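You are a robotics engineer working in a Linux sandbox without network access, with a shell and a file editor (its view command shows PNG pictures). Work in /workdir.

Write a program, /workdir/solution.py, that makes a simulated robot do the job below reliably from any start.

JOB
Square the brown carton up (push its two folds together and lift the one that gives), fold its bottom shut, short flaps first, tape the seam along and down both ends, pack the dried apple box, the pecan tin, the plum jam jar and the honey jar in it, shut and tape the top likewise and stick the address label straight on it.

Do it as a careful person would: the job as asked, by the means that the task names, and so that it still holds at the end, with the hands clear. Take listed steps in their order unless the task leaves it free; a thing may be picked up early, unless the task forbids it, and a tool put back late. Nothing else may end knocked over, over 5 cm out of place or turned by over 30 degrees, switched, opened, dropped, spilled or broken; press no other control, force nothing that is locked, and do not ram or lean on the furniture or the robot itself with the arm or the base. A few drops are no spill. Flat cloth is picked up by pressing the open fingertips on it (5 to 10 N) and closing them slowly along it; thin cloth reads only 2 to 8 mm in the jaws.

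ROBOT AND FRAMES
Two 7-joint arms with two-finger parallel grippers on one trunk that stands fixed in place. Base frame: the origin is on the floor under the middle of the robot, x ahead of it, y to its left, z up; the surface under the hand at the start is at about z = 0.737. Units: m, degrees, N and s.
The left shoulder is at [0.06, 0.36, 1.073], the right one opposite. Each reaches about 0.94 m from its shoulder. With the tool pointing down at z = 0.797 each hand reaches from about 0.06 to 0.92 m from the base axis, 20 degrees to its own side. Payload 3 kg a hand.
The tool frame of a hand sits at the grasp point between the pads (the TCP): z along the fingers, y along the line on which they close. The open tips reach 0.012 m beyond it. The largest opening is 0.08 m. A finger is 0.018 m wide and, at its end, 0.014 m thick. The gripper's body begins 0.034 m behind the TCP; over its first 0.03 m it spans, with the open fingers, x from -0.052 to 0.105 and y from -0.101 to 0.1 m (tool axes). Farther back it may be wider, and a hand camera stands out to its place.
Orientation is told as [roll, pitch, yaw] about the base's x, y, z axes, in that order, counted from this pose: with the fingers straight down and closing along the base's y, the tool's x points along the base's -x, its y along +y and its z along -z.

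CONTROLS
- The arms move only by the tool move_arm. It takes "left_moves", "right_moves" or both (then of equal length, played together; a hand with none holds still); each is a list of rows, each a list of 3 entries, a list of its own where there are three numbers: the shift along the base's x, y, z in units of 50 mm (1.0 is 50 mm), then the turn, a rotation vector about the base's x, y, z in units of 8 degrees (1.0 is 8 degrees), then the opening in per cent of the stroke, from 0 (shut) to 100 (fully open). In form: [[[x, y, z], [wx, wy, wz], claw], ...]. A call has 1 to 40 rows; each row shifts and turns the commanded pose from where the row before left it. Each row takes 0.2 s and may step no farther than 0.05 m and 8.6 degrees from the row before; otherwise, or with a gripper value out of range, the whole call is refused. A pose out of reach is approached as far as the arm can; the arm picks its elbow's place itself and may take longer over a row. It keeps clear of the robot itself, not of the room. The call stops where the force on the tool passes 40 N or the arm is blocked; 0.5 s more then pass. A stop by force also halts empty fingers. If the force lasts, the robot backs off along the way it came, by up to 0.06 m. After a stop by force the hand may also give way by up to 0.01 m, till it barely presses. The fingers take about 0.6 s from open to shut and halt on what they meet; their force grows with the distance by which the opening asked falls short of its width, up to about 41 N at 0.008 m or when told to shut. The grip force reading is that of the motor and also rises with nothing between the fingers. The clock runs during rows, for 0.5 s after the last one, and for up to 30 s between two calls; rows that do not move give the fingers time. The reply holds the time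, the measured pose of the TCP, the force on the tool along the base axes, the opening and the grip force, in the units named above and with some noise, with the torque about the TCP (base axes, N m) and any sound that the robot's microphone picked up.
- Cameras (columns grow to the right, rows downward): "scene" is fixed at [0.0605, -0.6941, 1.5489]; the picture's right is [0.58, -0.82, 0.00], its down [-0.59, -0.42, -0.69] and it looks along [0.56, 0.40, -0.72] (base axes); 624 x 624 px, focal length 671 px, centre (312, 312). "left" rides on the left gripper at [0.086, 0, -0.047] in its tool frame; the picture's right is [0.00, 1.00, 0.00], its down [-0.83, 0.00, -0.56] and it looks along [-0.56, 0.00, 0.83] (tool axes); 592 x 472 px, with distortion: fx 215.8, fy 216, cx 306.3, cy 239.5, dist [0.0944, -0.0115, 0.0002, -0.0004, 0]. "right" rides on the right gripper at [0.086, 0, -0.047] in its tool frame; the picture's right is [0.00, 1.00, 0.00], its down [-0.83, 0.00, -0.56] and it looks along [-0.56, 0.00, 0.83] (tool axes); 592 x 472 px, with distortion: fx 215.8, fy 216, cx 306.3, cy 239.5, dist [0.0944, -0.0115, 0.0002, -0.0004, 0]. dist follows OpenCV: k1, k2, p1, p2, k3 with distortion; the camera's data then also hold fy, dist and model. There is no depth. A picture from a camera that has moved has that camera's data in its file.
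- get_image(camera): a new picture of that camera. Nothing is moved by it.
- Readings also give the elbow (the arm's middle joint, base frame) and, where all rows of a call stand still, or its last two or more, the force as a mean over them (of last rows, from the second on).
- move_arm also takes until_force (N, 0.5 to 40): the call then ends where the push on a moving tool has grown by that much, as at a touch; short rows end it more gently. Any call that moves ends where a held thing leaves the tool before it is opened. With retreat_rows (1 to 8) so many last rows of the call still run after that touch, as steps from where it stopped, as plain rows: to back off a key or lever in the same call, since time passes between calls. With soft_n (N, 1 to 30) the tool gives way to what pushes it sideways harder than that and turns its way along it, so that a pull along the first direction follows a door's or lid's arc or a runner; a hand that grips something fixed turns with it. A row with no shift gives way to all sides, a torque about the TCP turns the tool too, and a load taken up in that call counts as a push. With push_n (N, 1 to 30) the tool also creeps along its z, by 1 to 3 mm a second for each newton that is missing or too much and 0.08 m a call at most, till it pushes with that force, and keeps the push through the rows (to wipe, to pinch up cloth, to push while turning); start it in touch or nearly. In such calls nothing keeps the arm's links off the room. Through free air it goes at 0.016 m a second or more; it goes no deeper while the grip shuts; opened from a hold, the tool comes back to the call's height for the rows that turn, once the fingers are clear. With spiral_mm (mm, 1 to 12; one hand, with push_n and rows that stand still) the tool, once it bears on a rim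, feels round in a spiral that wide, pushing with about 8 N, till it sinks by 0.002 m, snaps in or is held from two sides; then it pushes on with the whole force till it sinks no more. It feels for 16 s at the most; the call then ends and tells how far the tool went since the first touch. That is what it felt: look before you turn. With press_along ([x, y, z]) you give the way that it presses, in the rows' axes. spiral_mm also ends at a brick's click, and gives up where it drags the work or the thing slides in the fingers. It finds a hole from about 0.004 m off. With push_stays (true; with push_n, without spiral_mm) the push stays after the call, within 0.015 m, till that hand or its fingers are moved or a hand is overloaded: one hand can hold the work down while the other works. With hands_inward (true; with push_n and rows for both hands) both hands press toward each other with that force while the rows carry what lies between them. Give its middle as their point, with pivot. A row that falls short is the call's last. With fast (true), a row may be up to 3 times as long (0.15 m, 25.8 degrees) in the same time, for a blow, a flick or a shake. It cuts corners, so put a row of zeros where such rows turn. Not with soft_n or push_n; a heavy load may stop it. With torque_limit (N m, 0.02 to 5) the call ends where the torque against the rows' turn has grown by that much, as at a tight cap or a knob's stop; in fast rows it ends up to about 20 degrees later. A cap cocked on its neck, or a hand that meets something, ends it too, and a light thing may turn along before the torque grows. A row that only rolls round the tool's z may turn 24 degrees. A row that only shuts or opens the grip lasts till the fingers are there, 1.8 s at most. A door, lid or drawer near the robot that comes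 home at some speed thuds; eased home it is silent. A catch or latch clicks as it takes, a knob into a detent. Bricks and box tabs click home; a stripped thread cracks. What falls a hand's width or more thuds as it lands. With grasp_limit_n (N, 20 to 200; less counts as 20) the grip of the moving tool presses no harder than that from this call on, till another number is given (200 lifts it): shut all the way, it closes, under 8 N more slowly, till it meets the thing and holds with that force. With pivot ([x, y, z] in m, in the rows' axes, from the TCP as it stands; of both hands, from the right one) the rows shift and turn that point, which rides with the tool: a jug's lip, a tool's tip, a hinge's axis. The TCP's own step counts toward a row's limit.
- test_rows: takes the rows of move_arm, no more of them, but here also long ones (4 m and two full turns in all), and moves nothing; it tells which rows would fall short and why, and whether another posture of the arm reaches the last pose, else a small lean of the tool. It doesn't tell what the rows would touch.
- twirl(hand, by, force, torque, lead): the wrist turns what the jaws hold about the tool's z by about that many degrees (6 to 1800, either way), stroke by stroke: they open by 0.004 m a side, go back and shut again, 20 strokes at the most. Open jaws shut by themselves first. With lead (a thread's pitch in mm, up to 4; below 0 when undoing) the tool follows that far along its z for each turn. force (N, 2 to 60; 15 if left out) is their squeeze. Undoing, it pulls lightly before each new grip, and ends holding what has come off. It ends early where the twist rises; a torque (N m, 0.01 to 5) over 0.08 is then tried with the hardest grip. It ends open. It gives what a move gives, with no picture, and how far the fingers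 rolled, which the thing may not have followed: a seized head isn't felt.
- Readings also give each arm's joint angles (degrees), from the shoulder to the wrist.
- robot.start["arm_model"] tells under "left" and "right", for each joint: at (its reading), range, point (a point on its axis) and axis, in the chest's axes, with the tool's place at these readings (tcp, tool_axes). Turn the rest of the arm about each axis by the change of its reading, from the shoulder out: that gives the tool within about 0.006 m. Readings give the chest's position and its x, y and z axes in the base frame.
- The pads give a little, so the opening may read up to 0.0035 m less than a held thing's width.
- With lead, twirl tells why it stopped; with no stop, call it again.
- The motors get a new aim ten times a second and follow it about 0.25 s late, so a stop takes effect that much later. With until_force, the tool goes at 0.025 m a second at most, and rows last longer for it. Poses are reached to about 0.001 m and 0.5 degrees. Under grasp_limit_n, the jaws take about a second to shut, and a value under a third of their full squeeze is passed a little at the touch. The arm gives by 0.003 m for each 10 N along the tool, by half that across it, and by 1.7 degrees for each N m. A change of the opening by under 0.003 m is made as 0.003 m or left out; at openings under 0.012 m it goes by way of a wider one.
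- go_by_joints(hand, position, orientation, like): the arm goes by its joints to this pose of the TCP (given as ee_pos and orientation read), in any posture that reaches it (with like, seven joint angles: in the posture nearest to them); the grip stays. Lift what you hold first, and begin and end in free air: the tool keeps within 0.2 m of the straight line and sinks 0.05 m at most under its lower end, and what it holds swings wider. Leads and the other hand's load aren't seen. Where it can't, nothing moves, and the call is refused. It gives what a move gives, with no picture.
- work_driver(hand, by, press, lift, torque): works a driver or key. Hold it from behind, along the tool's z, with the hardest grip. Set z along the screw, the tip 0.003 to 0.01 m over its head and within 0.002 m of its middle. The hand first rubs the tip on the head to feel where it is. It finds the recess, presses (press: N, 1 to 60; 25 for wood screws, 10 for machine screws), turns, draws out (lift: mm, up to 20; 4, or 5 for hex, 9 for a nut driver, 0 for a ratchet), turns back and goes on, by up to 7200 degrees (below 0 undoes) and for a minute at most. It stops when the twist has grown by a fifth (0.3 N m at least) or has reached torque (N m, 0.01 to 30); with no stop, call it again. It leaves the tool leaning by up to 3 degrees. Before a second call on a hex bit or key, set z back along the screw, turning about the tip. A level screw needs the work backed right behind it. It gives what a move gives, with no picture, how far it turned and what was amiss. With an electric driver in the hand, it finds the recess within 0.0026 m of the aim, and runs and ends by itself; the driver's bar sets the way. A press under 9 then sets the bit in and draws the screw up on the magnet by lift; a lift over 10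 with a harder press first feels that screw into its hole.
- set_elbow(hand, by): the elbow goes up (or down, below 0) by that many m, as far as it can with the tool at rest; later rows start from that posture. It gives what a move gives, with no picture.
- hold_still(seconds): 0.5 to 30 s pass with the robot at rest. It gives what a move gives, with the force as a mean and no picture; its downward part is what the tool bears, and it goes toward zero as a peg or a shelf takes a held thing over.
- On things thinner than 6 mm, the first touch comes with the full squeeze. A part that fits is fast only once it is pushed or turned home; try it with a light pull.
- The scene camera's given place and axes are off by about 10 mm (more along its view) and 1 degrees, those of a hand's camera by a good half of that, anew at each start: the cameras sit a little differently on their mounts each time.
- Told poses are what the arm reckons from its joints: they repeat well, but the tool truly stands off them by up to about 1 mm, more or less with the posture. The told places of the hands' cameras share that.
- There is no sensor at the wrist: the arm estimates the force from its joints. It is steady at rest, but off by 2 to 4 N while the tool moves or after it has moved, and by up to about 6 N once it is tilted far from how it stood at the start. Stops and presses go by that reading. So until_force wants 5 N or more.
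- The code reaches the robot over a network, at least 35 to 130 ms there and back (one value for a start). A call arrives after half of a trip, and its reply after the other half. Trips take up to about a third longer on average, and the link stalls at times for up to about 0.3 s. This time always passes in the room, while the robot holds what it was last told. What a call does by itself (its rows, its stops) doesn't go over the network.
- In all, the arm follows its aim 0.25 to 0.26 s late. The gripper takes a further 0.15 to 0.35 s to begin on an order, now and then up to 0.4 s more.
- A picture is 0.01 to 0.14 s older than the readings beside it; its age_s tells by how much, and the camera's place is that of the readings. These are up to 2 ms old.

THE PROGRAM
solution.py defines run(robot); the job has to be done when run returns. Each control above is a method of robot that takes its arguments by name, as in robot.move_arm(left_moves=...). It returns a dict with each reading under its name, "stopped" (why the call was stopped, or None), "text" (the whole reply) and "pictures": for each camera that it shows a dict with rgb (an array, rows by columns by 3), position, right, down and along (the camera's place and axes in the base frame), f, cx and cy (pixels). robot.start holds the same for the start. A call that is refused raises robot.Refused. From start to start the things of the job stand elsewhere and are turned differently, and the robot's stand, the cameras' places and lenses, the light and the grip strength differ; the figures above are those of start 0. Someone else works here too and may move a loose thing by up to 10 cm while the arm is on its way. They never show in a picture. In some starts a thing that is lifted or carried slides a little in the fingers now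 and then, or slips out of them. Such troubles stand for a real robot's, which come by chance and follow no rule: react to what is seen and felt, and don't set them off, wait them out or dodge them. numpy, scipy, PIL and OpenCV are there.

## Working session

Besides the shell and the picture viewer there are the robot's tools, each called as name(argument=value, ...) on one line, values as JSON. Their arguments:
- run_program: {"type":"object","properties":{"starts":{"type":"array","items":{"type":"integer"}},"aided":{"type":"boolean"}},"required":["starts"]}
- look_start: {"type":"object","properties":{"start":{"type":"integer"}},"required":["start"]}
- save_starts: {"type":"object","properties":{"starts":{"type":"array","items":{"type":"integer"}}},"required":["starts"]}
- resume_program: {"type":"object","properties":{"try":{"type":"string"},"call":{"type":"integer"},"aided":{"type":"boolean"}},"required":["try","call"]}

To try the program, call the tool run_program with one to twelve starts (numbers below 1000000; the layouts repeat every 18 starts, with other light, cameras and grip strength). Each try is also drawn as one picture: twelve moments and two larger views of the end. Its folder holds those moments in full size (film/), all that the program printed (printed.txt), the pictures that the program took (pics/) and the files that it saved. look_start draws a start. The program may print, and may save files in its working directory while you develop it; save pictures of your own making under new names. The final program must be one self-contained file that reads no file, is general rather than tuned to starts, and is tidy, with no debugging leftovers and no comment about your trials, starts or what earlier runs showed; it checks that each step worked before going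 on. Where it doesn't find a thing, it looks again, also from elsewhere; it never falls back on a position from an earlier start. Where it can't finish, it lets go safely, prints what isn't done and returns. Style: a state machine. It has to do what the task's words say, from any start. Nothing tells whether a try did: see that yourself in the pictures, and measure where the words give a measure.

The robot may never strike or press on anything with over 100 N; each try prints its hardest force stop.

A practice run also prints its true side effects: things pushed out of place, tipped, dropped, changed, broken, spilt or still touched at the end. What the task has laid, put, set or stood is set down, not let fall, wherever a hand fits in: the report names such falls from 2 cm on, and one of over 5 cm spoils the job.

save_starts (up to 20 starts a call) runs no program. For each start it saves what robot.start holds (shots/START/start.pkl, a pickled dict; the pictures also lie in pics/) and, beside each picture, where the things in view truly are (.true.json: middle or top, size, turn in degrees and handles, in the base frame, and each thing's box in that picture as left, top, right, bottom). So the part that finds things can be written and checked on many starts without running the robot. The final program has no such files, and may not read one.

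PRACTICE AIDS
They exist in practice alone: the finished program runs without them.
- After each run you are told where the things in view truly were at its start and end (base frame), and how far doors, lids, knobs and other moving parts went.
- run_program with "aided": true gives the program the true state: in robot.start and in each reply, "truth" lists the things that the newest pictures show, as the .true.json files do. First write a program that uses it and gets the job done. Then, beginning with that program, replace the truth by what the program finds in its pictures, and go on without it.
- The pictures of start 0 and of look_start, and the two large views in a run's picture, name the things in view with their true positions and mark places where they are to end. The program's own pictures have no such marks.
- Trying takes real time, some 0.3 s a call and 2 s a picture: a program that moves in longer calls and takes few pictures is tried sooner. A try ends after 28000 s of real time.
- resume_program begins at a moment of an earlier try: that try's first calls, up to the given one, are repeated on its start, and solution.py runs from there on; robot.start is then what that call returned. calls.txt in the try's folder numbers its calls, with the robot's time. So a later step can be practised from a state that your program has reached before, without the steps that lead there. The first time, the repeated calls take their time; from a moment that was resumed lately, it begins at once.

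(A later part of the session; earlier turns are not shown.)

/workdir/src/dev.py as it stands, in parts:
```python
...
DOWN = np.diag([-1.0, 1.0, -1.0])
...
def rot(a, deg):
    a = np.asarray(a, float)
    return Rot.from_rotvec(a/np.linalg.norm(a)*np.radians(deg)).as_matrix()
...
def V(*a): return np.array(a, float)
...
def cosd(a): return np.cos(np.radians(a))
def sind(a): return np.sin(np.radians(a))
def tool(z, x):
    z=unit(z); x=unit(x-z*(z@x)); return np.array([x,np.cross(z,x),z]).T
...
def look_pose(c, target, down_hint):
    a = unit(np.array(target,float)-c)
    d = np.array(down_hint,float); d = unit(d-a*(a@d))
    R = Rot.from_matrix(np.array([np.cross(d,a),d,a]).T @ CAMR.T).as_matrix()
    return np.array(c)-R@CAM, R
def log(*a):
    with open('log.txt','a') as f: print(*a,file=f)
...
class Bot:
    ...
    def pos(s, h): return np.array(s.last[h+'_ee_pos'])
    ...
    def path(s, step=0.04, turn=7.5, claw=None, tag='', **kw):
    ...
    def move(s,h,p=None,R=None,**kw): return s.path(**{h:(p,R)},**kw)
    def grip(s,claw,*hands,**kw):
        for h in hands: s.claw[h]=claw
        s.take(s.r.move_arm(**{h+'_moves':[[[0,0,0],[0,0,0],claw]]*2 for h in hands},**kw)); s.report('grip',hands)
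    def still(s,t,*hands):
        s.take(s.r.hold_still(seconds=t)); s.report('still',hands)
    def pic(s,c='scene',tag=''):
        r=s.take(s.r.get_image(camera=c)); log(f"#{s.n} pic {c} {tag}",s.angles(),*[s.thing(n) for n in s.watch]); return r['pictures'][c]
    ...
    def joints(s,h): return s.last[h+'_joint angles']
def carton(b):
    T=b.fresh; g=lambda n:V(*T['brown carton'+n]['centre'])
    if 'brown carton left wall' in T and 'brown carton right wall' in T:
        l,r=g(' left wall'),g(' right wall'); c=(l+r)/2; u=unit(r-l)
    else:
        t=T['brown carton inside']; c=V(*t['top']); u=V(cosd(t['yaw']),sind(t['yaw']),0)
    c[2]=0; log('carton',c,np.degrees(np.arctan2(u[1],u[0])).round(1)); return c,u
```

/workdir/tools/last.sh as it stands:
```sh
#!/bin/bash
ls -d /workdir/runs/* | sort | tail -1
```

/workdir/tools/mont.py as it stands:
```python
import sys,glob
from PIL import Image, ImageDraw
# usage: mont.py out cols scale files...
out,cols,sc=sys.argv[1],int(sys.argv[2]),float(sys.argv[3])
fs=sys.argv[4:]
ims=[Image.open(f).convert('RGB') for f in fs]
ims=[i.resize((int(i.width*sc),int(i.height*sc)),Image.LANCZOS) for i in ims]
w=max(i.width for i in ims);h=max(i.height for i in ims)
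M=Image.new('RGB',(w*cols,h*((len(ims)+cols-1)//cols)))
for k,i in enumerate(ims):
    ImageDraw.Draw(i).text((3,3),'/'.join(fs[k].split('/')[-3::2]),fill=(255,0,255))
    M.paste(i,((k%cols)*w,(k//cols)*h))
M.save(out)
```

resume_program(try="024_start0", call=97, aided=true)

```text
start 0: the program ran to its end; ended at 392 s after 38 calls; force stops 1, the hardest at 46 N; side effects: pp carton back bottom is still touched; pp carton front bottom is still touched; picture: runs/025_start0/film.png
truly, at the start (base frame, m): brown carton middle [0.626, -0.223, 0.739], turned -100.0 degrees; dried apple box middle [0.572, 0.027, 0.754], turned -103.0 degrees; brown carton inside top [0.582, -0.215, 0.826], turned -100.0 degrees; pecan tin middle [0.679, 0.162, 0.752], turned -87.0 degrees; plum jam jar middle [0.661, 0.063, 0.766], turned 106.0 degrees; honey jar middle [0.492, 0.071, 0.766], turned 81.0 degrees; address label middle [0.788, 0.063, 0.812], turned -72.0 degrees; brown carton back wall middle [0.596, -0.39, 0.749], turned to 178.0 degrees (shut 90.0, open 0.0); brown carton back bottom flap middle [0.503, -0.374, 0.749], turned to 0.0 degrees (shut 90.0, open 0.0); brown carton right wall middle [0.59, -0.425, 0.742], turned to 2.0 degrees (shut 90.0, open 0.0); brown carton right bottom flap middle [0.501, -0.409, 0.742], turned to -0.0 degrees (shut 90.0, open 0.0); brown carton back top flap middle [0.688, -0.407, 0.749], turned to 0.0 degrees (shut 90.0, open 0.0); brown carton front bottom flap middle [0.533, -0.207, 0.739], turned to 0.0 degrees (shut 90.0, open 0.0); brown carton left wall middle [0.632, -0.189, 0.746], turned to 2.0 degrees (shut 90.0, open 0.0); brown carton right top flap middle [0.678, -0.441, 0.742], turned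 to -0.0 degrees (shut 90.0, open 0.0); brown carton left bottom flap middle [0.543, -0.173, 0.746], turned to 0.0 degrees (shut 90.0, open 0.0)
truly, at the end (base frame, m): brown carton middle [0.573, -0.35, 0.874], turned 0.0 degrees; dried apple box middle [0.572, 0.028, 0.754], turned -104.0 degrees; brown carton inside top [0.572, -0.263, 0.918], turned 0.0 degrees; pecan tin middle [0.679, 0.162, 0.752], turned -87.0 degrees; plum jam jar middle [0.661, 0.063, 0.766], turned 106.0 degrees; honey jar middle [0.492, 0.071, 0.766], turned 81.0 degrees; address label middle [0.788, 0.063, 0.812], turned -72.0 degrees; brown carton back bottom flap middle [0.57, -0.204, 0.957], turned to 40.3 degrees (shut 90.0, open 0.0); brown carton front bottom flap middle [0.572, -0.321, 0.957], turned to 40.8 degrees (shut 90.0, open 0.0); brown carton right bottom flap middle [0.65, -0.263, 0.923], turned to 86.9 degrees (shut 90.0, open 0.0); brown carton left bottom flap middle [0.493, -0.263, 0.923], turned to 86.8 degrees (shut 90.0, open 0.0); brown carton back wall middle [0.57, -0.176, 0.874], turned to 89.7 degrees (shut 90.0, open 0.0); brown carton right wall middle [0.693, -0.262, 0.874], turned to 90.3 degrees (shut 90.0, open 0.0); brown carton left wall middle [0.45, -0.264, 0.874], turned to 90.3 degrees (shut 90.0, open 0.0); brown carton back top flap middle [0.57, -0.177, 0.78], turned to 1.1 degrees (shut 90.0, open 0.0); brown carton front top flap middle [0.573, -0.349, 0.78], turned to 0.3 degrees (shut 90.0, open 0.0)
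truly, parts that move: brown carton back wall turns from 90 (shut) to 0 (open) degrees: 178 at the start, 89.7 to 178 on the way, 89.7 at the end; brown carton back bottom flap turns from 90 (shut) to 0 (open) degrees: 0 at the start, -1.2 to 40.3 on the way, 40.3 at the end; brown carton right wall turns from 90 (shut) to 0 (open) degrees: 2 at the start, 2 to 90.3 on the way, 90.3 at the end; brown carton right bottom flap turns from 90 (shut) to 0 (open) degrees: -0 at the start, -0 to 135.7 on the way, 86.9 at the end; brown carton back top flap turns from 90 (shut) to 0 (open) degrees: 0 at the start, 0 to 1.2 on the way, 1.1 at the end; brown carton front bottom flap turns from 90 (shut) to 0 (open) degrees: 0 at the start, -0.7 to 40.8 on the way, 40.8 at the end; brown carton left wall turns from 90 (shut) to 0 (open) degrees: 2 at the start, 2 to 90.3 on the way, 90.3 at the end; brown carton right top flap turns from 90 (shut) to 0 (open) degrees: -0 at the start, -0 to -0 on the way, 0 at the end
```

```bash
cd /workdir && cat $(tools/last.sh)/log.txt | sed 's/ w80.1//g; s/ o[-0-9,]* / /g' | cut -c1-200 | tail -n +12
```

```text
carton [ 0.5705 -0.2605  0.    ] -0.2
#11  R 570,-409,1068 F-0.6,-0.5,-0.2 e1/0  bbf=-1 lbf=76 ltf=1 lw=87 rbf=75 rw=87 carton:[0.567, -0.348, 0.874] y0 t90
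#12  L 572,-104,1036 F-0.2,-1.9,-1.3 e1/0 | R 570,-415,1036 F2.5,-1.0,-2.5 e2/0  bbf=-1 lbf=76 lw=87 rbf=75 rw=87 carton:[0.567, -0.348, 0.874] y0 t90
#13  L 571,-143,998 F-1.2,-1.1,-0.5 e0/0 | R 570,-377,998 F0.7,0.0,1.2 e1/0  bbf=-1 lbf=76 lw=87 rbf=75 rw=87 carton:[0.567, -0.348, 0.874] y0 t90
#14 10 L 571,-169,1001 F-1.1,1.2,-0.1 e1/1 | R 570,-352,1001 F0.6,-3.7,-2.7 e1/1  bbf=8 fbf=8 lbf=76 lw=89 rbf=75 rw=89 carton:[0.57, -0.348, 0.874] y-1 t90
#15 15 L 573,-171,1001 F-0.7,12.7,2.3 e6/0 | R 571,-350,1002 F1.2,-15.0,0.2 e7/0  bbf=9 fbf=10 lbf=76 lw=89 rbf=75 rw=89 carton:[0.57, -0.348, 0.874] y0 t90
#16 20 L 577,-172,1001 F-0.5,33.7,6.9 e13/0 | R 570,-350,1001 F-0.4,-38.1,6.2 e13/0  bbf=10 fbf=10 lbf=76 lw=89 rbf=75 rw=89 carton:[0.57, -0.348, 0.874] y0 t90
#17 still L 575,-174,1000 F-0.4,30.6,7.2 | R 570,-348,1001 F-0.1,-34.7,6.5  bbf=11 fbf=11 lbf=77 lw=89 rbf=77 rw=89 carton:[0.57, -0.348, 0.874] y0 t90
#18  L 563,-160,996 F-0.9,-2.0,-0.5 e19/0 | R 569,-360,994 F-0.4,2.3,-1.2 e18/1  bbf=2 btf=1 fbf=2 lbf=76 lw=89 rbf=75 rw=89 carton:[0.57, -0.347, 0.874] y0 t90
#19  L 573,-3,1050 F-1.6,-2.3,-2.0 e1/0 | R 571,-430,1063 F0.8,-1.7,1.7 e1/0  bbf=1 btf=1 fbf=1 lbf=76 lw=89 rbf=75 rw=89 carton:[0.57, -0.347, 0.874] y0 t90
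#20  R 694,-288,1075 F-1.2,-0.6,-1.0 e1/0  bbf=1 btf=1 fbf=1 lbf=76 lw=89 rbf=75 rw=89 carton:[0.57, -0.347, 0.874] y0 t90
#21  R 694,-286,901 F-0.9,0.9,3.3 e1/0  btf=1 fbf=1 lbf=76 rbf=135 rw=88 carton:[0.563, -0.348, 0.875] y0 t90
#22 still R 694,-286,901 F-1.1,0.8,2.9  btf=1 fbf=1 lbf=76 rbf=135 rw=88 carton:[0.563, -0.348, 0.875] y0 t90
#23  R 696,-288,1074 F0.2,-1.3,-2.3 e1/0  btf=1 fbf=1 lbf=76 lw=88 rbf=82 rw=88 carton:[0.571, -0.35, 0.874] y1 t90
#24  R 446,-285,1075 F0.6,-1.9,-1.4 e1/0  btf=1 fbf=1 lbf=76 ltf=1 lw=88 rbf=82 rw=88 carton:[0.571, -0.35, 0.874] y1 t90
#25  R 447,-286,902 F1.4,-0.6,2.8 e2/0  bbf=-1 btf=1 fbf=1 lbf=134 ltf=1 lw=88 rbf=82 carton:[0.576, -0.349, 0.874] y1 t90
#26 still R 447,-286,902 F1.1,-1.1,2.9  bbf=-1 fbf=1 lbf=134 ltf=1 lw=88 rbf=82 carton:[0.576, -0.349, 0.874] y1 t90
#27  R 444,-286,1074 F1.4,-2.2,-3.1 e2/0  bbf=-1 fbf=1 lbf=87 ltf=1 lw=87 rbf=82 rw=87 carton:[0.569, -0.349, 0.874] y0 t90
#28 pic scene  bbf=-1 fbf=1 lbf=87 ltf=1 lw=87 rbf=82 rw=87 carton:[0.569, -0.349, 0.874] y0 t90
carton [ 0.572  -0.2625  0.    ] 0.2
#29  L 571,-105,1037 F-0.9,-1.9,-0.5 e2/0 | R 573,-419,1036 F2.3,-2.2,-0.5 e0/0  bbf=-1 fbf=1 lbf=87 lw=87 rbf=82 rw=87 carton:[0.569, -0.349, 0.874] y0 t90
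#30  L 572,-146,998 F-0.8,-2.1,-1.1 e1/0 | R 572,-380,998 F1.9,0.3,-0.8 e0/0  bbf=-1 fbf=1 lbf=87 lw=87 rbf=82 rw=87 carton:[0.569, -0.349, 0.874] y0 t90
#31 10 L 572,-171,1001 F-0.6,2.1,-0.5 e2/0 | R 572,-354,1001 F3.0,-6.7,-2.1 e1/0  bbf=8 btf=1 fbf=9 lbf=83 lw=88 rbf=82 rw=88 carton:[0.571, -0.35, 0.874] y0 t90
#32 15 L 572,-178,1000 F-1.1,4.2,0.3 e1/0 | R 572,-347,1001 F0.7,-5.2,-0.1 e2/0  bbf=13 fbf=14 lbf=82 lw=89 rbf=82 rw=89 carton:[0.571, -0.35, 0.874] y0 t90
#33 20 L 572,-186,998 F-0.8,3.3,1.4 e1/0 | R 572,-340,998 F-0.8,-8.9,-1.8 e0/0  bbf=19 btf=1 fbf=20 lbf=83 lw=89 rbf=82 rw=89 carton:[0.572, -0.35, 0.874] y0 t90
#34 25 L 573,-189,998 F-0.9,9.6,3.4 e4/0 | R 573,-337,997 F0.7,-11.6,4.3 e4/0  bbf=21 btf=1 fbf=22 lbf=83 lw=89 rbf=83 rw=89 carton:[0.572, -0.35, 0.874] y0 t90
#35 30 L 575,-192,997 F0.1,20.5,8.2 e8/0 | R 572,-333,996 F1.7,-26.5,8.3 e7/0  bbf=24 btf=1 fbf=24 lbf=83 lw=89 rbf=83 rw=89 carton:[0.572, -0.35, 0.874] y0 t90
#36 35 L 577,-193,997 F-0.7,4.3,2.2 e15/1 | R 573,-334,996 F0.5,-7.8,1.6 e14/0 stopped in row 1 (right hand): the force on the tool passed its limit at 46 N (the readings are from after the stop); the
#37 40 L 573,-209,987 F3.2,2.6,4.3 w79.5 e1/0 | R 572,-316,986 F-0.7,-6.2,2.5 e1/0  bbf=40 btf=1 fbf=40 lbf=86 lw=90 rbf=86 rw=90 carton:[0.572, -0.35, 0.874] y0 t90
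#38 pic scene  bbf=40 btf=1 fbf=40 lbf=86 lw=90 rbf=86 rw=90 carton:[0.573, -0.35, 0.874] y0 t90
```

```bash
cd /workdir
tail -1 runs/025_start0/calls.txt; cat > exp/e13.py <<'EOF'
def run(robot):
    b=Bot(robot); b.verbose=True; b.pic()
    C,u=carton(b); C[2]=0.924; f=np.cross(Z,u)
    def at(s,r,a,lean=55):
        n=-s*f; R=tool(n*sind(lean)-Z*cosd(lean),Z)
        P=C+s*f*(0.087-r*sind(a)+0.002*cosd(a))+Z*(r*cosd(a)+0.002*sind(a))
        N=s*f*cosd(a)+Z*sind(a)
        return (P-R[:,2]*0.012+N*0.009*abs(N@R[:,0]),R)
    def go(r,aa,**k): b.path(right=[at(-1,r,a) for a in aa],left=[at(1,r,a) for a in aa],step=0.015,**k)
    go(0.055,(50,)); go(0.04,(65,80,90)); go(0.04,(95,)); b.still(10,*H); b.pic()
    go(0.04,(80,60,40)); go(0.08,(0,)); go(0.15,(-30,))
    b.path(left=(V(0.45,-0.1,1.1),DOWN),right=(V(0.55,-0.55,1.05),DOWN)); b.pic()
    t=b.T['red tape gun']; c=V(*t['centre']); gx=V(cosd(t['yaw']),sind(t['yaw']),0); gy=np.cross(Z,gx)
    g=V(-0.052,-0.0175)
    R=tool(-Z,-gx); p=c+g[0]*gx+g[1]*gy
    b.move('right',p+Z*0.1,R,claw=60); b.move('right',p,R,step=0.02); b.move('right',p,R)
    b.grip(0,'right'); b.move('right',p+Z*0.03,R,step=0.01); b.move('right',p+Z*0.3,R,step=0.02)
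    r=V(-0.1935,-0.033,0)
    def gun(P,e):
        R=tool(f,-u*cosd(e)+Z*sind(e)); return (P-R@r,R)
    b.path(right=gun(C+u*0.16+Z*0.08,100),step=0.03,turn=5); b.pic()
    C,u=carton(b); C[2]=0.926; f=np.cross(Z,u)
    RL=rot(Z,-30)@rot(f,-10)@tool(-Z,-u)
    b.move('left',C-u*0.05+Z*0.09,RL); b.move('left',C-u*0.05+Z*0.014,RL,step=0.01)
    b.path(left=[(None,None)]*8,push_n=25,push_stays=True,press_along=[0,0,-1])
    b.pic('left'); b.pic('right'); b.pic(); carton(b)
    log(b.joints('left'),b.joints('right'))
EOF
cat src/dev.py exp/e13.py > solution.py
```

```text
135 391.8 s get_image
```

resume_program(try="025_start0", call=135, aided=true)

```text
start 0: the program ran to its end; ended at 437 s after 25 calls; force stops 1, the hardest at 46 N; side effects: pp carton back bottom is still touched; pp carton front bottom is still touched; pp gun is still touched; picture: runs/026_start0/film.png
truly, at the start (base frame, m): brown carton middle [0.626, -0.223, 0.739], turned -100.0 degrees; dried apple box middle [0.572, 0.027, 0.754], turned -103.0 degrees; brown carton inside top [0.582, -0.215, 0.826], turned -100.0 degrees; pecan tin middle [0.679, 0.162, 0.752], turned -87.0 degrees; plum jam jar middle [0.661, 0.063, 0.766], turned 106.0 degrees; honey jar middle [0.492, 0.071, 0.766], turned 81.0 degrees; address label middle [0.788, 0.063, 0.812], turned -72.0 degrees; brown carton back wall middle [0.596, -0.39, 0.749], turned to 178.0 degrees (shut 90.0, open 0.0); brown carton back bottom flap middle [0.503, -0.374, 0.749], turned to 0.0 degrees (shut 90.0, open 0.0); brown carton right wall middle [0.59, -0.425, 0.742], turned to 2.0 degrees (shut 90.0, open 0.0); brown carton right bottom flap middle [0.501, -0.409, 0.742], turned to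 -0.0 degrees (shut 90.0, open 0.0); brown carton back top flap middle [0.688, -0.407, 0.749], turned to 0.0 degrees (shut 90.0, open 0.0); brown carton front bottom flap middle [0.533, -0.207, 0.739], turned to 0.0 degrees (shut 90.0, open 0.0); brown carton left wall middle [0.632, -0.189, 0.746], turned to 2.0 degrees (shut 90.0, open 0.0); brown carton right top flap middle [0.678, -0.441, 0.742], turned to -0.0 degrees (shut 90.0, open 0.0); brown carton left bottom flap middle [0.543, -0.173, 0.746], turned to 0.0 degrees (shut 90.0, open 0.0)
truly, at the end (base frame, m): brown carton middle [0.572, -0.351, 0.874], turned 0.0 degrees; dried apple box middle [0.572, 0.028, 0.754], turned -104.0 degrees; brown carton inside top [0.572, -0.265, 0.918], turned 0.0 degrees; honey jar middle [0.492, 0.071, 0.766], turned 81.0 degrees; brown carton left bottom flap middle [0.493, -0.265, 0.92], turned to 90.0 degrees (shut 90.0, open 0.0); brown carton front bottom flap middle [0.572, -0.308, 0.924], turned to 90.3 degrees (shut 90.0, open 0.0); brown carton back bottom flap middle [0.571, -0.221, 0.924], turned to 90.3 degrees (shut 90.0, open 0.0); red tape gun middle [0.807, -0.26, 1.135], turned -177.0 degrees; brown carton left wall middle [0.45, -0.265, 0.874], turned to 90.0 degrees (shut 90.0, open 0.0); brown carton back wall middle [0.571, -0.178, 0.874], turned to 90.0 degrees (shut 90.0, open 0.0); brown carton right bottom flap middle [0.65, -0.264, 0.92], turned to 90.0 degrees (shut 90.0, open 0.0); brown carton left top flap middle [0.45, -0.265, 0.784], turned to 1.1 degrees (shut 90.0, open 0.0); brown carton right wall middle [0.693, -0.263, 0.874], turned to 90.0 degrees (shut 90.0, open 0.0); brown carton front top flap middle [0.572, -0.35, 0.78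], turned to 1.9 degrees (shut 90.0, open 0.0); leaflet middle [0.899, -0.431, 0.87], turned -90.0 degrees
truly, parts that move: brown carton back wall turns from 90 (shut) to 0 (open) degrees: 178 at the start, 89.7 to 178 on the way, 90 at the end; brown carton back bottom flap turns from 90 (shut) to 0 (open) degrees: 0 at the start, -1.2 to 90.3 on the way, 90.3 at the end; brown carton right wall turns from 90 (shut) to 0 (open) degrees: 2 at the start, 2 to 90.3 on the way, 90 at the end; brown carton right bottom flap turns from 90 (shut) to 0 (open) degrees: -0 at the start, -0 to 135.7 on the way, 90 at the end; brown carton back top flap turns from 90 (shut) to 0 (open) degrees: 0 at the start, 0 to 1.2 on the way, 1.1 at the end; brown carton front bottom flap turns from 90 (shut) to 0 (open) degrees: 0 at the start, -0.7 to 90.3 on the way, 90.3 at the end; brown carton left wall turns from 90 (shut) to 0 (open) degrees: 2 at the start, 2 to 90.3 on the way, 90 at the end; brown carton right top flap turns from 90 (shut) to 0 (open) degrees: -0 at the start, -0 to -0 on the way, 0 at the end
```

```bash
cd /workdir && D=$(tools/last.sh); cat $D/log.txt | sed 's/ w80.1//g; s/ o[-0-9,]* / /g' | cut -c1-250; tail -1 $D/calls.txt; python3 tools/mont.py view/a.png 2 1 $(ls $D/pics/*.png | tail -3)
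```

```text
#1 pic scene  bbf=40 fbf=40 lbf=86 lw=90 rbf=86 rw=90 carton:[0.573, -0.35, 0.874] y0 t90
carton [ 0.5715 -0.263   0.    ] 0.5
#2  L 570,-208,973 F0.0,-1.6,8.5 e4/0 | R 572,-318,971 F0.6,-0.7,9.3 w79.8 e3/0  bbf=49 fbf=50 lbf=87 ltf=1 lw=90 rbf=87 rw=90 carton:[0.572, -0.35, 0.874] y1 t90
#3  L 570,-207,940 F-1.5,-0.8,11.3 e1/0 | R 573,-320,940 F1.2,-0.3,8.0 e1/0  bbf=90 fbf=88 lbf=90 ltf=1 lw=90 rbf=90 rw=90 carton:[0.572, -0.349, 0.874] y1 t90
#4  L 571,-207,940 F-1.8,-1.1,15.0 e3/0 | R 572,-319,939 F1.8,-2.3,16.5 e2/0  bbf=90 fbf=90 lbf=90 ltf=1 lw=90 rbf=90 rw=90 carton:[0.572, -0.349, 0.874] y1 t90
#5 still L 571,-207,940 F-1.9,-1.0,15.0 | R 572,-319,939 F2.0,-2.3,16.0  bbf=90 fbf=90 lbf=90 ltf=1 lw=90 rbf=90 rw=90 carton:[0.572, -0.349, 0.874] y1 t90
#6 pic scene  bbf=90 fbf=90 lbf=90 ltf=1 lw=90 rbf=90 rw=90 carton:[0.572, -0.349, 0.874] y1 t90
#7  L 571,-189,954 F-2.7,-0.6,-0.8 e9/1 | R 572,-337,958 F0.0,0.0,-3.0 e6/0  bbf=55 fbf=53 lbf=87 ltf=1 lw=90 rbf=87 rw=90 carton:[0.572, -0.35, 0.874] y0 t90
#8  L 571,-159,1010 F-0.5,-2.2,-0.1 e1/0 | R 572,-368,1011 F0.8,0.1,-1.1 e1/0  bbf=53 fbf=53 lbf=87 ltf=1 lw=90 rbf=87 rw=90 carton:[0.572, -0.35, 0.874] y0 t90
#9  L 570,-82,1058 F-1.3,-1.9,-1.0 e2/0 | R 573,-443,1056 F1.6,0.2,-2.1 e1/0  bbf=53 fbf=53 lbf=87 lw=90 rbf=87 rw=90 carton:[0.572, -0.35, 0.874] y0 t90
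#10  L 450,-100,1098 F-0.2,0.0,0.3 e2/0 | R 551,-550,1051 F1.5,-2.3,-0.8 e1/0  bbf=53 fbf=53 lbf=87 ltf=1 lw=90 rbf=87 carton:[0.572, -0.35, 0.874] y0 t90
#11 pic scene  bbf=53 fbf=53 lbf=87 ltf=1 lw=90 rbf=87 carton:[0.572, -0.35, 0.874] y0 t90
#12  R 519,-619,866 F0.3,-0.6,-1.7 w47.9 e1/0  bbf=53 fbf=53 lbf=87 ltf=1 lw=90 rbf=87 carton:[0.572, -0.35, 0.874] y0 t90
#13  R 521,-619,767 F-0.3,0.9,1.1 w47.9 e1/0  bbf=53 fbf=53 lbf=87 ltf=1 lw=90 rbf=87 carton:[0.572, -0.35, 0.874] y0 t90
#14  R 520,-619,766 F0.5,-2.0,0.6 w47.9 e0/0  bbf=53 fbf=53 lbf=87 ltf=1 lw=90 rbf=87 carton:[0.572, -0.35, 0.874] y0 t90
#15 grip R 520,-618,766 F-0.8,-1.1,0.0 w22.1  bbf=53 fbf=53 lbf=87 ltf=1 lw=90 rbf=87 carton:[0.572, -0.35, 0.874] y0 t90
#16  R 521,-619,795 F-1.8,0.4,-5.6 w22.1 e1/1  bbf=53 fbf=53 lbf=87 ltf=1 lw=90 rbf=87 carton:[0.572, -0.35, 0.874] y0 t90
#17  R 520,-619,1066 F-0.2,-2.3,-6.1 w22.1 e0/0  bbf=53 fbf=53 lbf=87 ltf=1 lw=90 rbf=87 rw=90 carton:[0.572, -0.35, 0.874] y0 t90
#18  R 800,-260,1188 F1.5,-1.1,-6.1 w22.1 e3/1  bbf=53 fbf=53 lbf=87 ltf=1 lw=90 rbf=87 rw=90 carton:[0.572, -0.35, 0.874] y0 t90
#19 pic scene  bbf=53 fbf=53 lbf=87 ltf=1 lw=90 rbf=87 rw=90 carton:[0.572, -0.35, 0.874] y0 t90
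carton [ 0.5715 -0.263   0.    ] 0.5
#20  L 522,-263,1016 F-0.1,-0.6,0.2 e1/1  bbf=53 fbf=53 lbf=87 ltf=1 lw=90 rbf=87 rw=90 carton:[0.572, -0.35, 0.874] y0 t90
#21  L 522,-264,946 F-0.5,-2.0,10.1 w79.8 e6/1  bbf=83 fbf=84 lbf=89 ltf=1 lw=90 rbf=89 rw=90 carton:[0.572, -0.35, 0.874] y0 t90
#22  L 522,-265,940 F-2.1,0.1,25.7 w79.2 e6/0  bbf=90 fbf=90 lbf=90 ltf=1 lw=90 rbf=90 rw=90 carton:[0.572, -0.351, 0.874] y0 t90
#23 pic left  bbf=90 fbf=90 ftf=1 lbf=90 ltf=1 lw=90 rbf=90 rw=90 carton:[0.572, -0.351, 0.874] y0 t90
#24 pic right  bbf=90 fbf=90 ftf=1 lbf=90 ltf=1 lw=90 rbf=90 rw=90 carton:[0.572, -0.351, 0.874] y0 t90
#25 pic scene  bbf=90 fbf=90 ftf=1 lbf=90 ltf=1 lw=90 rbf=90 rw=90 carton:[0.572, -0.351, 0.874] y0 t90
carton [ 0.5715 -0.264   0.    ] 0.5
[38.8, 46.6, 22.3, 73.8, -25.3, 54.1, 37.2] [6.4, 45.2, -27.2, 64.7, 103.8, 108.7, 83.2]
160 437.3 s get_image
```

View /workdir/view/a.png

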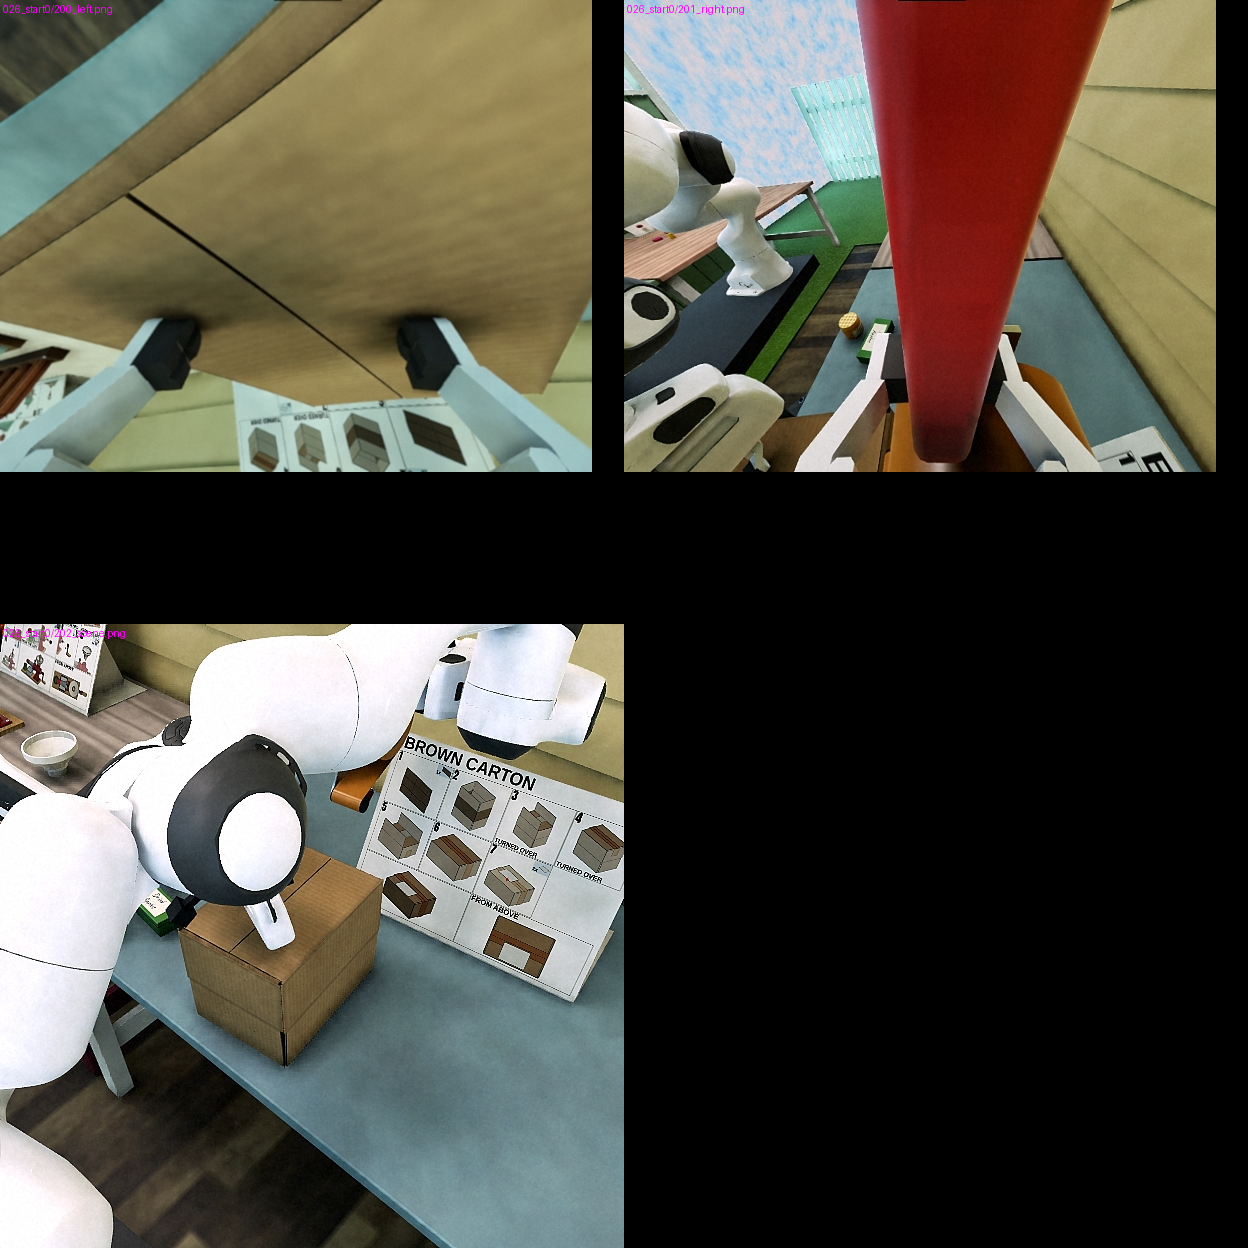

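```bash
cd /workdir
cat > exp/e14.py <<'EOF'
def run(robot):
    b=Bot(robot); b.verbose=True; b.claw['right']=0
    C=V(0.5715,-0.264,0.926); u=V(cosd(.5),sind(.5),0); f=np.cross(Z,u)
    r=V(-0.1935,-0.033,0)
    def gun(x,z,e):
        R=tool(f,-u*cosd(e)+Z*sind(e)); return (C+u*x+Z*z-R@r,R)
    b.pic()
    b.path(right=gun(0.15,-0.05,105),step=0.02)
    for x in (0.138,0.134,0.130,0.126): b.path(right=gun(x,-0.05,105),step=0.005)
    b.pic()
    for z in (-0.04,-0.02,0): b.path(right=gun(0.126,z,105),step=0.005)
    b.pic()
    b.path(right=[gun(0.124+0.006*cosd(a),0.009*sind(a),105) for a in (20,45,70,90)],step=0.005); b.pic('left')
    for x in (0.11,0.09,0.07): b.path(right=gun(x,0.009,105),step=0.005)
    b.pic(); b.pic('left')
EOF
cat src/dev.py exp/e14.py > solution.py
```

```text
(no output)
```

resume_program(try="026_start0", call=160, aided=true)

```text
start 0: the program ran to its end; ended at 454 s after 18 calls; force stops 0; side effects: pp carton back bottom is still touched; pp carton front bottom is still touched; pp gun is still touched; picture: runs/027_start0/film.png
truly, at the start (base frame, m): brown carton middle [0.626, -0.223, 0.739], turned -100.0 degrees; dried apple box middle [0.572, 0.027, 0.754], turned -103.0 degrees; brown carton inside top [0.582, -0.215, 0.826], turned -100.0 degrees; pecan tin middle [0.679, 0.162, 0.752], turned -87.0 degrees; plum jam jar middle [0.661, 0.063, 0.766], turned 106.0 degrees; honey jar middle [0.492, 0.071, 0.766], turned 81.0 degrees; address label middle [0.788, 0.063, 0.812], turned -72.0 degrees; brown carton back wall middle [0.596, -0.39, 0.749], turned to 178.0 degrees (shut 90.0, open 0.0); brown carton back bottom flap middle [0.503, -0.374, 0.749], turned to 0.0 degrees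 (shut 90.0, open 0.0); brown carton right wall middle [0.59, -0.425, 0.742], turned to 2.0 degrees (shut 90.0, open 0.0); brown carton right bottom flap middle [0.501, -0.409, 0.742], turned to -0.0 degrees (shut 90.0, open 0.0); brown carton back top flap middle [0.688, -0.407, 0.749], turned to 0.0 degrees (shut 90.0, open 0.0); brown carton front bottom flap middle [0.533, -0.207, 0.739], turned to 0.0 degrees (shut 90.0, open 0.0); brown carton left wall middle [0.632, -0.189, 0.746], turned to 2.0 degrees (shut 90.0, open 0.0); brown carton right top flap middle [0.678, -0.441, 0.742], turned to -0.0 degrees (shut 90.0, open 0.0); brown carton left bottom flap middle [0.543, -0.173, 0.746], turned to 0.0 degrees (shut 90.0, open 0.0)
truly, at the end (base frame, m): brown carton middle [0.572, -0.351, 0.874], turned 0.0 degrees; dried apple box middle [0.572, 0.028, 0.754], turned -104.0 degrees; brown carton inside top [0.571, -0.264, 0.918], turned 0.0 degrees; plum jam jar middle [0.661, 0.063, 0.766], turned 106.0 degrees; honey jar middle [0.492, 0.071, 0.766], turned 81.0 degrees; brown carton left bottom flap middle [0.493, -0.265, 0.92], turned to 90.0 degrees (shut 90.0, open 0.0); brown carton front bottom flap middle [0.572, -0.308, 0.924], turned to 90.3 degrees (shut 90.0, open 0.0); brown carton back bottom flap middle [0.571, -0.221, 0.924], turned to 90.3 degrees (shut 90.0, open 0.0); red tape gun middle [0.726, -0.263, 1.06], turned -180.0 degrees; brown carton left wall middle [0.45, -0.265, 0.874], turned to 89.9 degrees (shut 90.0, open 0.0); brown carton back wall middle [0.571, -0.177, 0.874], turned to 90.1 degrees (shut 90.0, open 0.0); brown carton left top flap middle [0.45, -0.265, 0.784], turned to 1.1 degrees (shut 90.0, open 0.0); brown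 carton front top flap middle [0.572, -0.35, 0.78], turned to 1.9 degrees (shut 90.0, open 0.0); leaflet middle [0.899, -0.431, 0.87], turned -90.0 degrees
truly, parts that move: brown carton back wall turns from 90 (shut) to 0 (open) degrees: 178 at the start, 89.7 to 178 on the way, 90.1 at the end; brown carton back bottom flap turns from 90 (shut) to 0 (open) degrees: 0 at the start, 0 to 90.3 on the way, 90.3 at the end; brown carton right wall turns from 90 (shut) to 0 (open) degrees: 2 at the start, 2 to 90.3 on the way, 89.9 at the end; brown carton right bottom flap turns from 90 (shut) to 0 (open) degrees: -0 at the start, -0 to 90 on the way, 90 at the end; brown carton back top flap turns from 90 (shut) to 0 (open) degrees: 0 at the start, 0 to 1.8 on the way, 1.2 at the end; brown carton front bottom flap turns from 90 (shut) to 0 (open) degrees: 0 at the start, 0 to 90.3 on the way, 90.3 at the end; brown carton left wall turns from 90 (shut) to 0 (open) degrees: 2 at the start, 2 to 90.3 on the way, 89.9 at the end; brown carton right top flap turns from 90 (shut) to 0 (open) degrees: -0 at the start, -0 to -0 on the way, -0 at the end
```

```bash
cd /workdir && D=$(tools/last.sh); cat $D/log.txt | sed 's/ w80.1//g; s/ o[-0-9,]* / /g; s/[a-z]*=90 //g' | cut -c1-250; tail -1 $D/calls.txt; python3 tools/mont.py view/a.png 2 1 $(ls $D/pics/*.png | tail -2)
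```

```text
#1 pic scene  ltf=1 lw=89 rw=89 carton:[0.572, -0.351, 0.874] y0 t90
#2  R 803,-261,1055 F2.7,0.4,-6.8 w22.1 e1/0  ltf=1 lw=89 rw=89 carton:[0.572, -0.351, 0.874] y0 t90
#3  R 791,-262,1054 F3.9,2.1,-5.0 w22.1 e1/0  ltf=1 lw=89 rw=89 carton:[0.572, -0.351, 0.874] y0 t90
#4  R 787,-262,1054 F3.0,-0.8,-4.5 w22.1 e0/0  ltf=1 lw=89 rw=89 carton:[0.572, -0.351, 0.874] y0 t90
#5  R 784,-262,1055 F6.5,0.1,-5.9 w22.1 e1/1 heard: rip ltf=1 lw=89 rw=89 carton:[0.572, -0.351, 0.874] y0 t90
#6  R 780,-262,1054 F8.7,0.7,-4.1 w22.4 e1/1  ltf=1 lw=89 rw=89 carton:[0.572, -0.351, 0.874] y0 t90
#7 pic scene  ltf=1 lw=89 rw=89 carton:[0.572, -0.351, 0.874] y0 t90
#8  R 779,-262,1064 F7.9,-1.0,-8.4 w22.7 e1/0  ltf=1 lw=89 rw=89 carton:[0.572, -0.351, 0.874] y0 t90
#9  R 779,-263,1084 F9.1,0.1,-8.6 w22.7 e1/0 heard: rip ltf=1 lw=89 rw=89 carton:[0.572, -0.351, 0.874] y0 t90
#10  R 779,-263,1105 F7.4,1.0,-5.6 w22.7 e1/0 heard: rip ltf=1 lw=89 rw=89 carton:[0.572, -0.351, 0.874] y0 t90
#11 pic scene  ltf=1 lw=89 rw=89 carton:[0.572, -0.351, 0.874] y0 t90
#12  R 777,-261,1114 F6.2,0.7,-3.9 w22.1 e2/1 heard: rip ltf=1 lw=89 rw=89 carton:[0.572, -0.351, 0.874] y0 t90
#13 pic left  ltf=1 lw=89 rw=89 carton:[0.572, -0.351, 0.874] y0 t90
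#14  R 763,-262,1114 F5.2,0.8,4.0 w22.1 e1/1  ltf=1 lw=89 rw=89 carton:[0.572, -0.351, 0.874] y0 t90
#15  R 744,-262,1116 F5.0,-0.8,8.1 w22.1 e2/0 heard: rip ltf=1 lw=89 rw=89 carton:[0.572, -0.351, 0.874] y0 t90
#16  R 724,-263,1115 F7.2,0.8,11.5 w22.1 e2/0 heard: rip ltf=1 lw=89 rw=89 carton:[0.572, -0.351, 0.874] y0 t90
#17 pic scene  ltf=1 lw=89 rw=89 carton:[0.572, -0.351, 0.874] y0 t90
#18 pic left  ltf=1 lw=89 rw=89 carton:[0.572, -0.351, 0.874] y0 t90
178 453.5 s get_image
```

View /workdir/view/a.png

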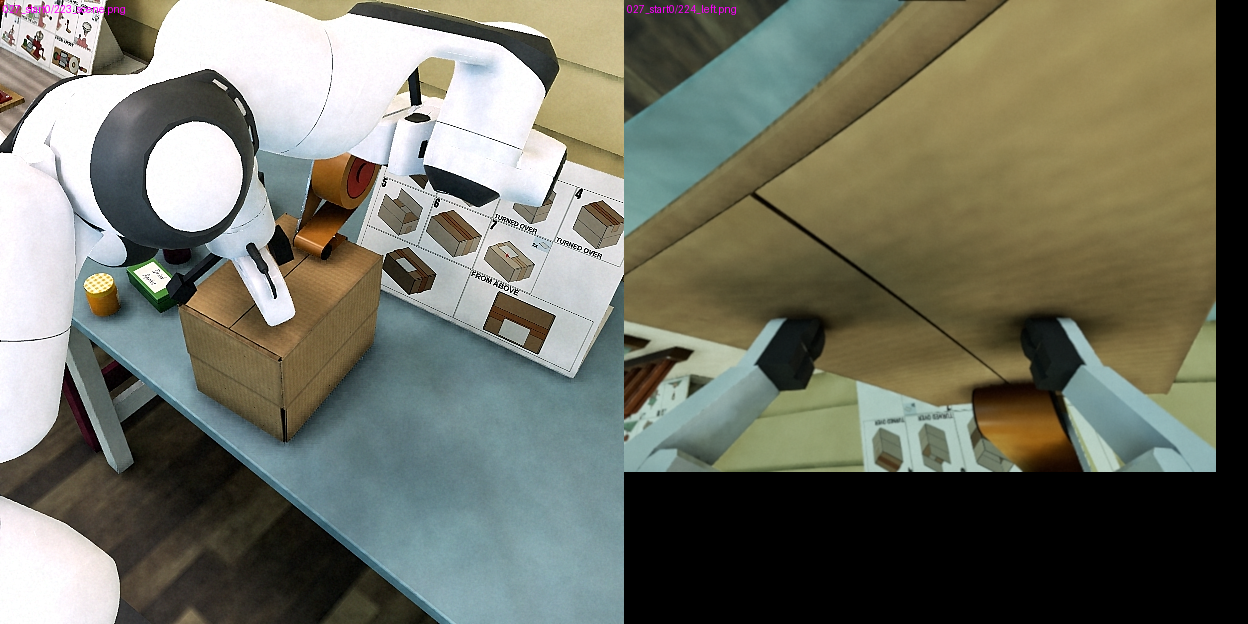

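```bash
cd /workdir && cat > exp/e15.py <<'EOF'
def run(robot):
    b=Bot(robot); b.verbose=True; b.claw['right']=0
    C=V(0.5715,-0.264,0.926); u=V(cosd(.5),sind(.5),0); f=np.cross(Z,u)
    r=V(-0.1935,-0.033,0)
    def gun(x,z,e):
        R=tool(f,-u*cosd(e)+Z*sind(e)); return (C+u*x+Z*z-R@r,R)
    b.pic()
    b.path(right=gun(0.02,0.009,100),step=0.01)
    b.move('left',b.pos('left')+Z*0.03)
    RL=tool(-f*sind(55)-Z*cosd(55),Z)
    b.move('left',b.pos('left')+Z*0.03+f*0.15)
    b.move('left',C+f*0.07+Z*0.05,RL); b.move('left',C+f*0.07+Z*0.012,RL,step=0.01)
    b.path(left=[(None,None)]*8,push_n=20,push_stays=True,press_along=[0,0,-1]); b.pic('left')
    b.path(right=[gun(x,0.009,e) for x,e in zip(np.linspace(0.02,-0.12,12),np.linspace(100,20,12))],step=0.025)
    log(b.joints('left'),b.joints('right'))
    b.path(right=[gun(-0.124-0.009*sind(a),0.009*cosd(a),20) for a in (20,45,70,90)],step=0.005)
    for z in (-0.02,-0.055): b.path(right=gun(-0.133,z,20),step=0.01)
    b.pic()
    for e in (30,40,50,55,60,65,70,80):
        b.path(right=[gun(-0.134,-0.055,e-5),gun(-0.134,-0.055,e)],tag=str(e))
        if 'heard' in b.last['text'] and 'rip' not in b.last['text']: break
    b.pic()
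    b.path(right=gun(-0.16,-0.055,e),step=0.01)
    b.path(right=gun(-0.19,0.05,e),step=0.02)
    b.move('left',b.pos('left')+Z*0.1)
    b.path(right=(V(0.45,-0.55,1.1),DOWN)); b.pic()
    b.move('left',*look_pose(C+V(-0.25,0.05,0.08),C-u*0.12,-Z)); b.pic('left')
EOF
cat src/dev.py exp/e15.py > solution.py
```

```text
(no output)
```

resume_program(try="027_start0", call=178, aided=true)

```text
start 0: the program ran to its end; ended at 493 s after 29 calls; force stops 0; side effects: pp gun is still touched; picture: runs/028_start0/film.png
truly, at the start (base frame, m): brown carton middle [0.626, -0.223, 0.739], turned -100.0 degrees; dried apple box middle [0.572, 0.027, 0.754], turned -103.0 degrees; brown carton inside top [0.582, -0.215, 0.826], turned -100.0 degrees; pecan tin middle [0.679, 0.162, 0.752], turned -87.0 degrees; plum jam jar middle [0.661, 0.063, 0.766], turned 106.0 degrees; honey jar middle [0.492, 0.071, 0.766], turned 81.0 degrees; address label middle [0.788, 0.063, 0.812], turned -72.0 degrees; brown carton back wall middle [0.596, -0.39, 0.749], turned to 178.0 degrees (shut 90.0, open 0.0); brown carton back bottom flap middle [0.503, -0.374, 0.749], turned to 0.0 degrees (shut 90.0, open 0.0); brown carton right wall middle [0.59, -0.425, 0.742], turned to 2.0 degrees (shut 90.0, open 0.0); brown carton right bottom flap middle [0.501, -0.409, 0.742], turned to -0.0 degrees (shut 90.0, open 0.0); brown carton back top flap middle [0.688, -0.407, 0.749], turned to 0.0 degrees (shut 90.0, open 0.0); brown carton front bottom flap middle [0.533, -0.207, 0.739], turned to 0.0 degrees (shut 90.0, open 0.0); brown carton left wall middle [0.632, -0.189, 0.746], turned to 2.0 degrees (shut 90.0, open 0.0); brown carton right top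 flap middle [0.678, -0.441, 0.742], turned to -0.0 degrees (shut 90.0, open 0.0); brown carton left bottom flap middle [0.543, -0.173, 0.746], turned to 0.0 degrees (shut 90.0, open 0.0)
truly, at the end (base frame, m): brown carton middle [0.584, -0.349, 0.874], turned 1.0 degrees; dried apple box middle [0.572, 0.028, 0.754], turned -104.0 degrees; brown carton inside top [0.582, -0.262, 0.918], turned 1.0 degrees; plum jam jar middle [0.661, 0.063, 0.766], turned 106.0 degrees; honey jar middle [0.492, 0.071, 0.766], turned 81.0 degrees; address label middle [0.788, 0.063, 0.812], turned -72.0 degrees; red tape gun middle [0.497, -0.533, 1.099], turned 0.0 degrees; brown carton left bottom flap middle [0.503, -0.264, 0.92], turned to 90.0 degrees (shut 90.0, open 0.0); brown carton back bottom flap middle [0.581, -0.218, 0.924], turned to 90.3 degrees (shut 90.0, open 0.0); brown carton left wall middle [0.46, -0.265, 0.874], turned to 89.9 degrees (shut 90.0, open 0.0); brown carton front bottom flap middle [0.583, -0.305, 0.924], turned to 90.3 degrees (shut 90.0, open 0.0); brown carton back wall middle [0.58, -0.175, 0.874], turned to 90.1 degrees (shut 90.0, open 0.0); brown carton left top flap middle [0.461, -0.265, 0.784], turned to 1.1 degrees (shut 90.0, open 0.0); brown carton front top flap middle [0.584, -0.348, 0.78], turned to 0.5 degrees (shut 90.0, open 0.0)
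truly, parts that move: brown carton back wall turns from 90 (shut) to 0 (open) degrees: 178 at the start, 90.1 to 178 on the way, 90.1 at the end; brown carton back bottom flap turns from 90 (shut) to 0 (open) degrees: 0 at the start, 0 to 90.3 on the way, 90.3 at the end; brown carton right wall turns from 90 (shut) to 0 (open) degrees: 2 at the start, 2 to 89.9 on the way, 89.9 at the end; brown carton right bottom flap turns from 90 (shut) to 0 (open) degrees: -0 at the start, -0 to 90.1 on the way, 90 at the end; brown carton back top flap turns from 90 (shut) to 0 (open) degrees: 0 at the start, 0 to 0 on the way, 0 at the end; brown carton front bottom flap turns from 90 (shut) to 0 (open) degrees: 0 at the start, 0 to 90.3 on the way, 90.3 at the end; brown carton left wall turns from 90 (shut) to 0 (open) degrees: 2 at the start, 2 to 89.9 on the way, 89.9 at the end; brown carton right top flap turns from 90 (shut) to 0 (open) degrees: -0 at the start, -0 to -0 on the way, -0 at the end
```

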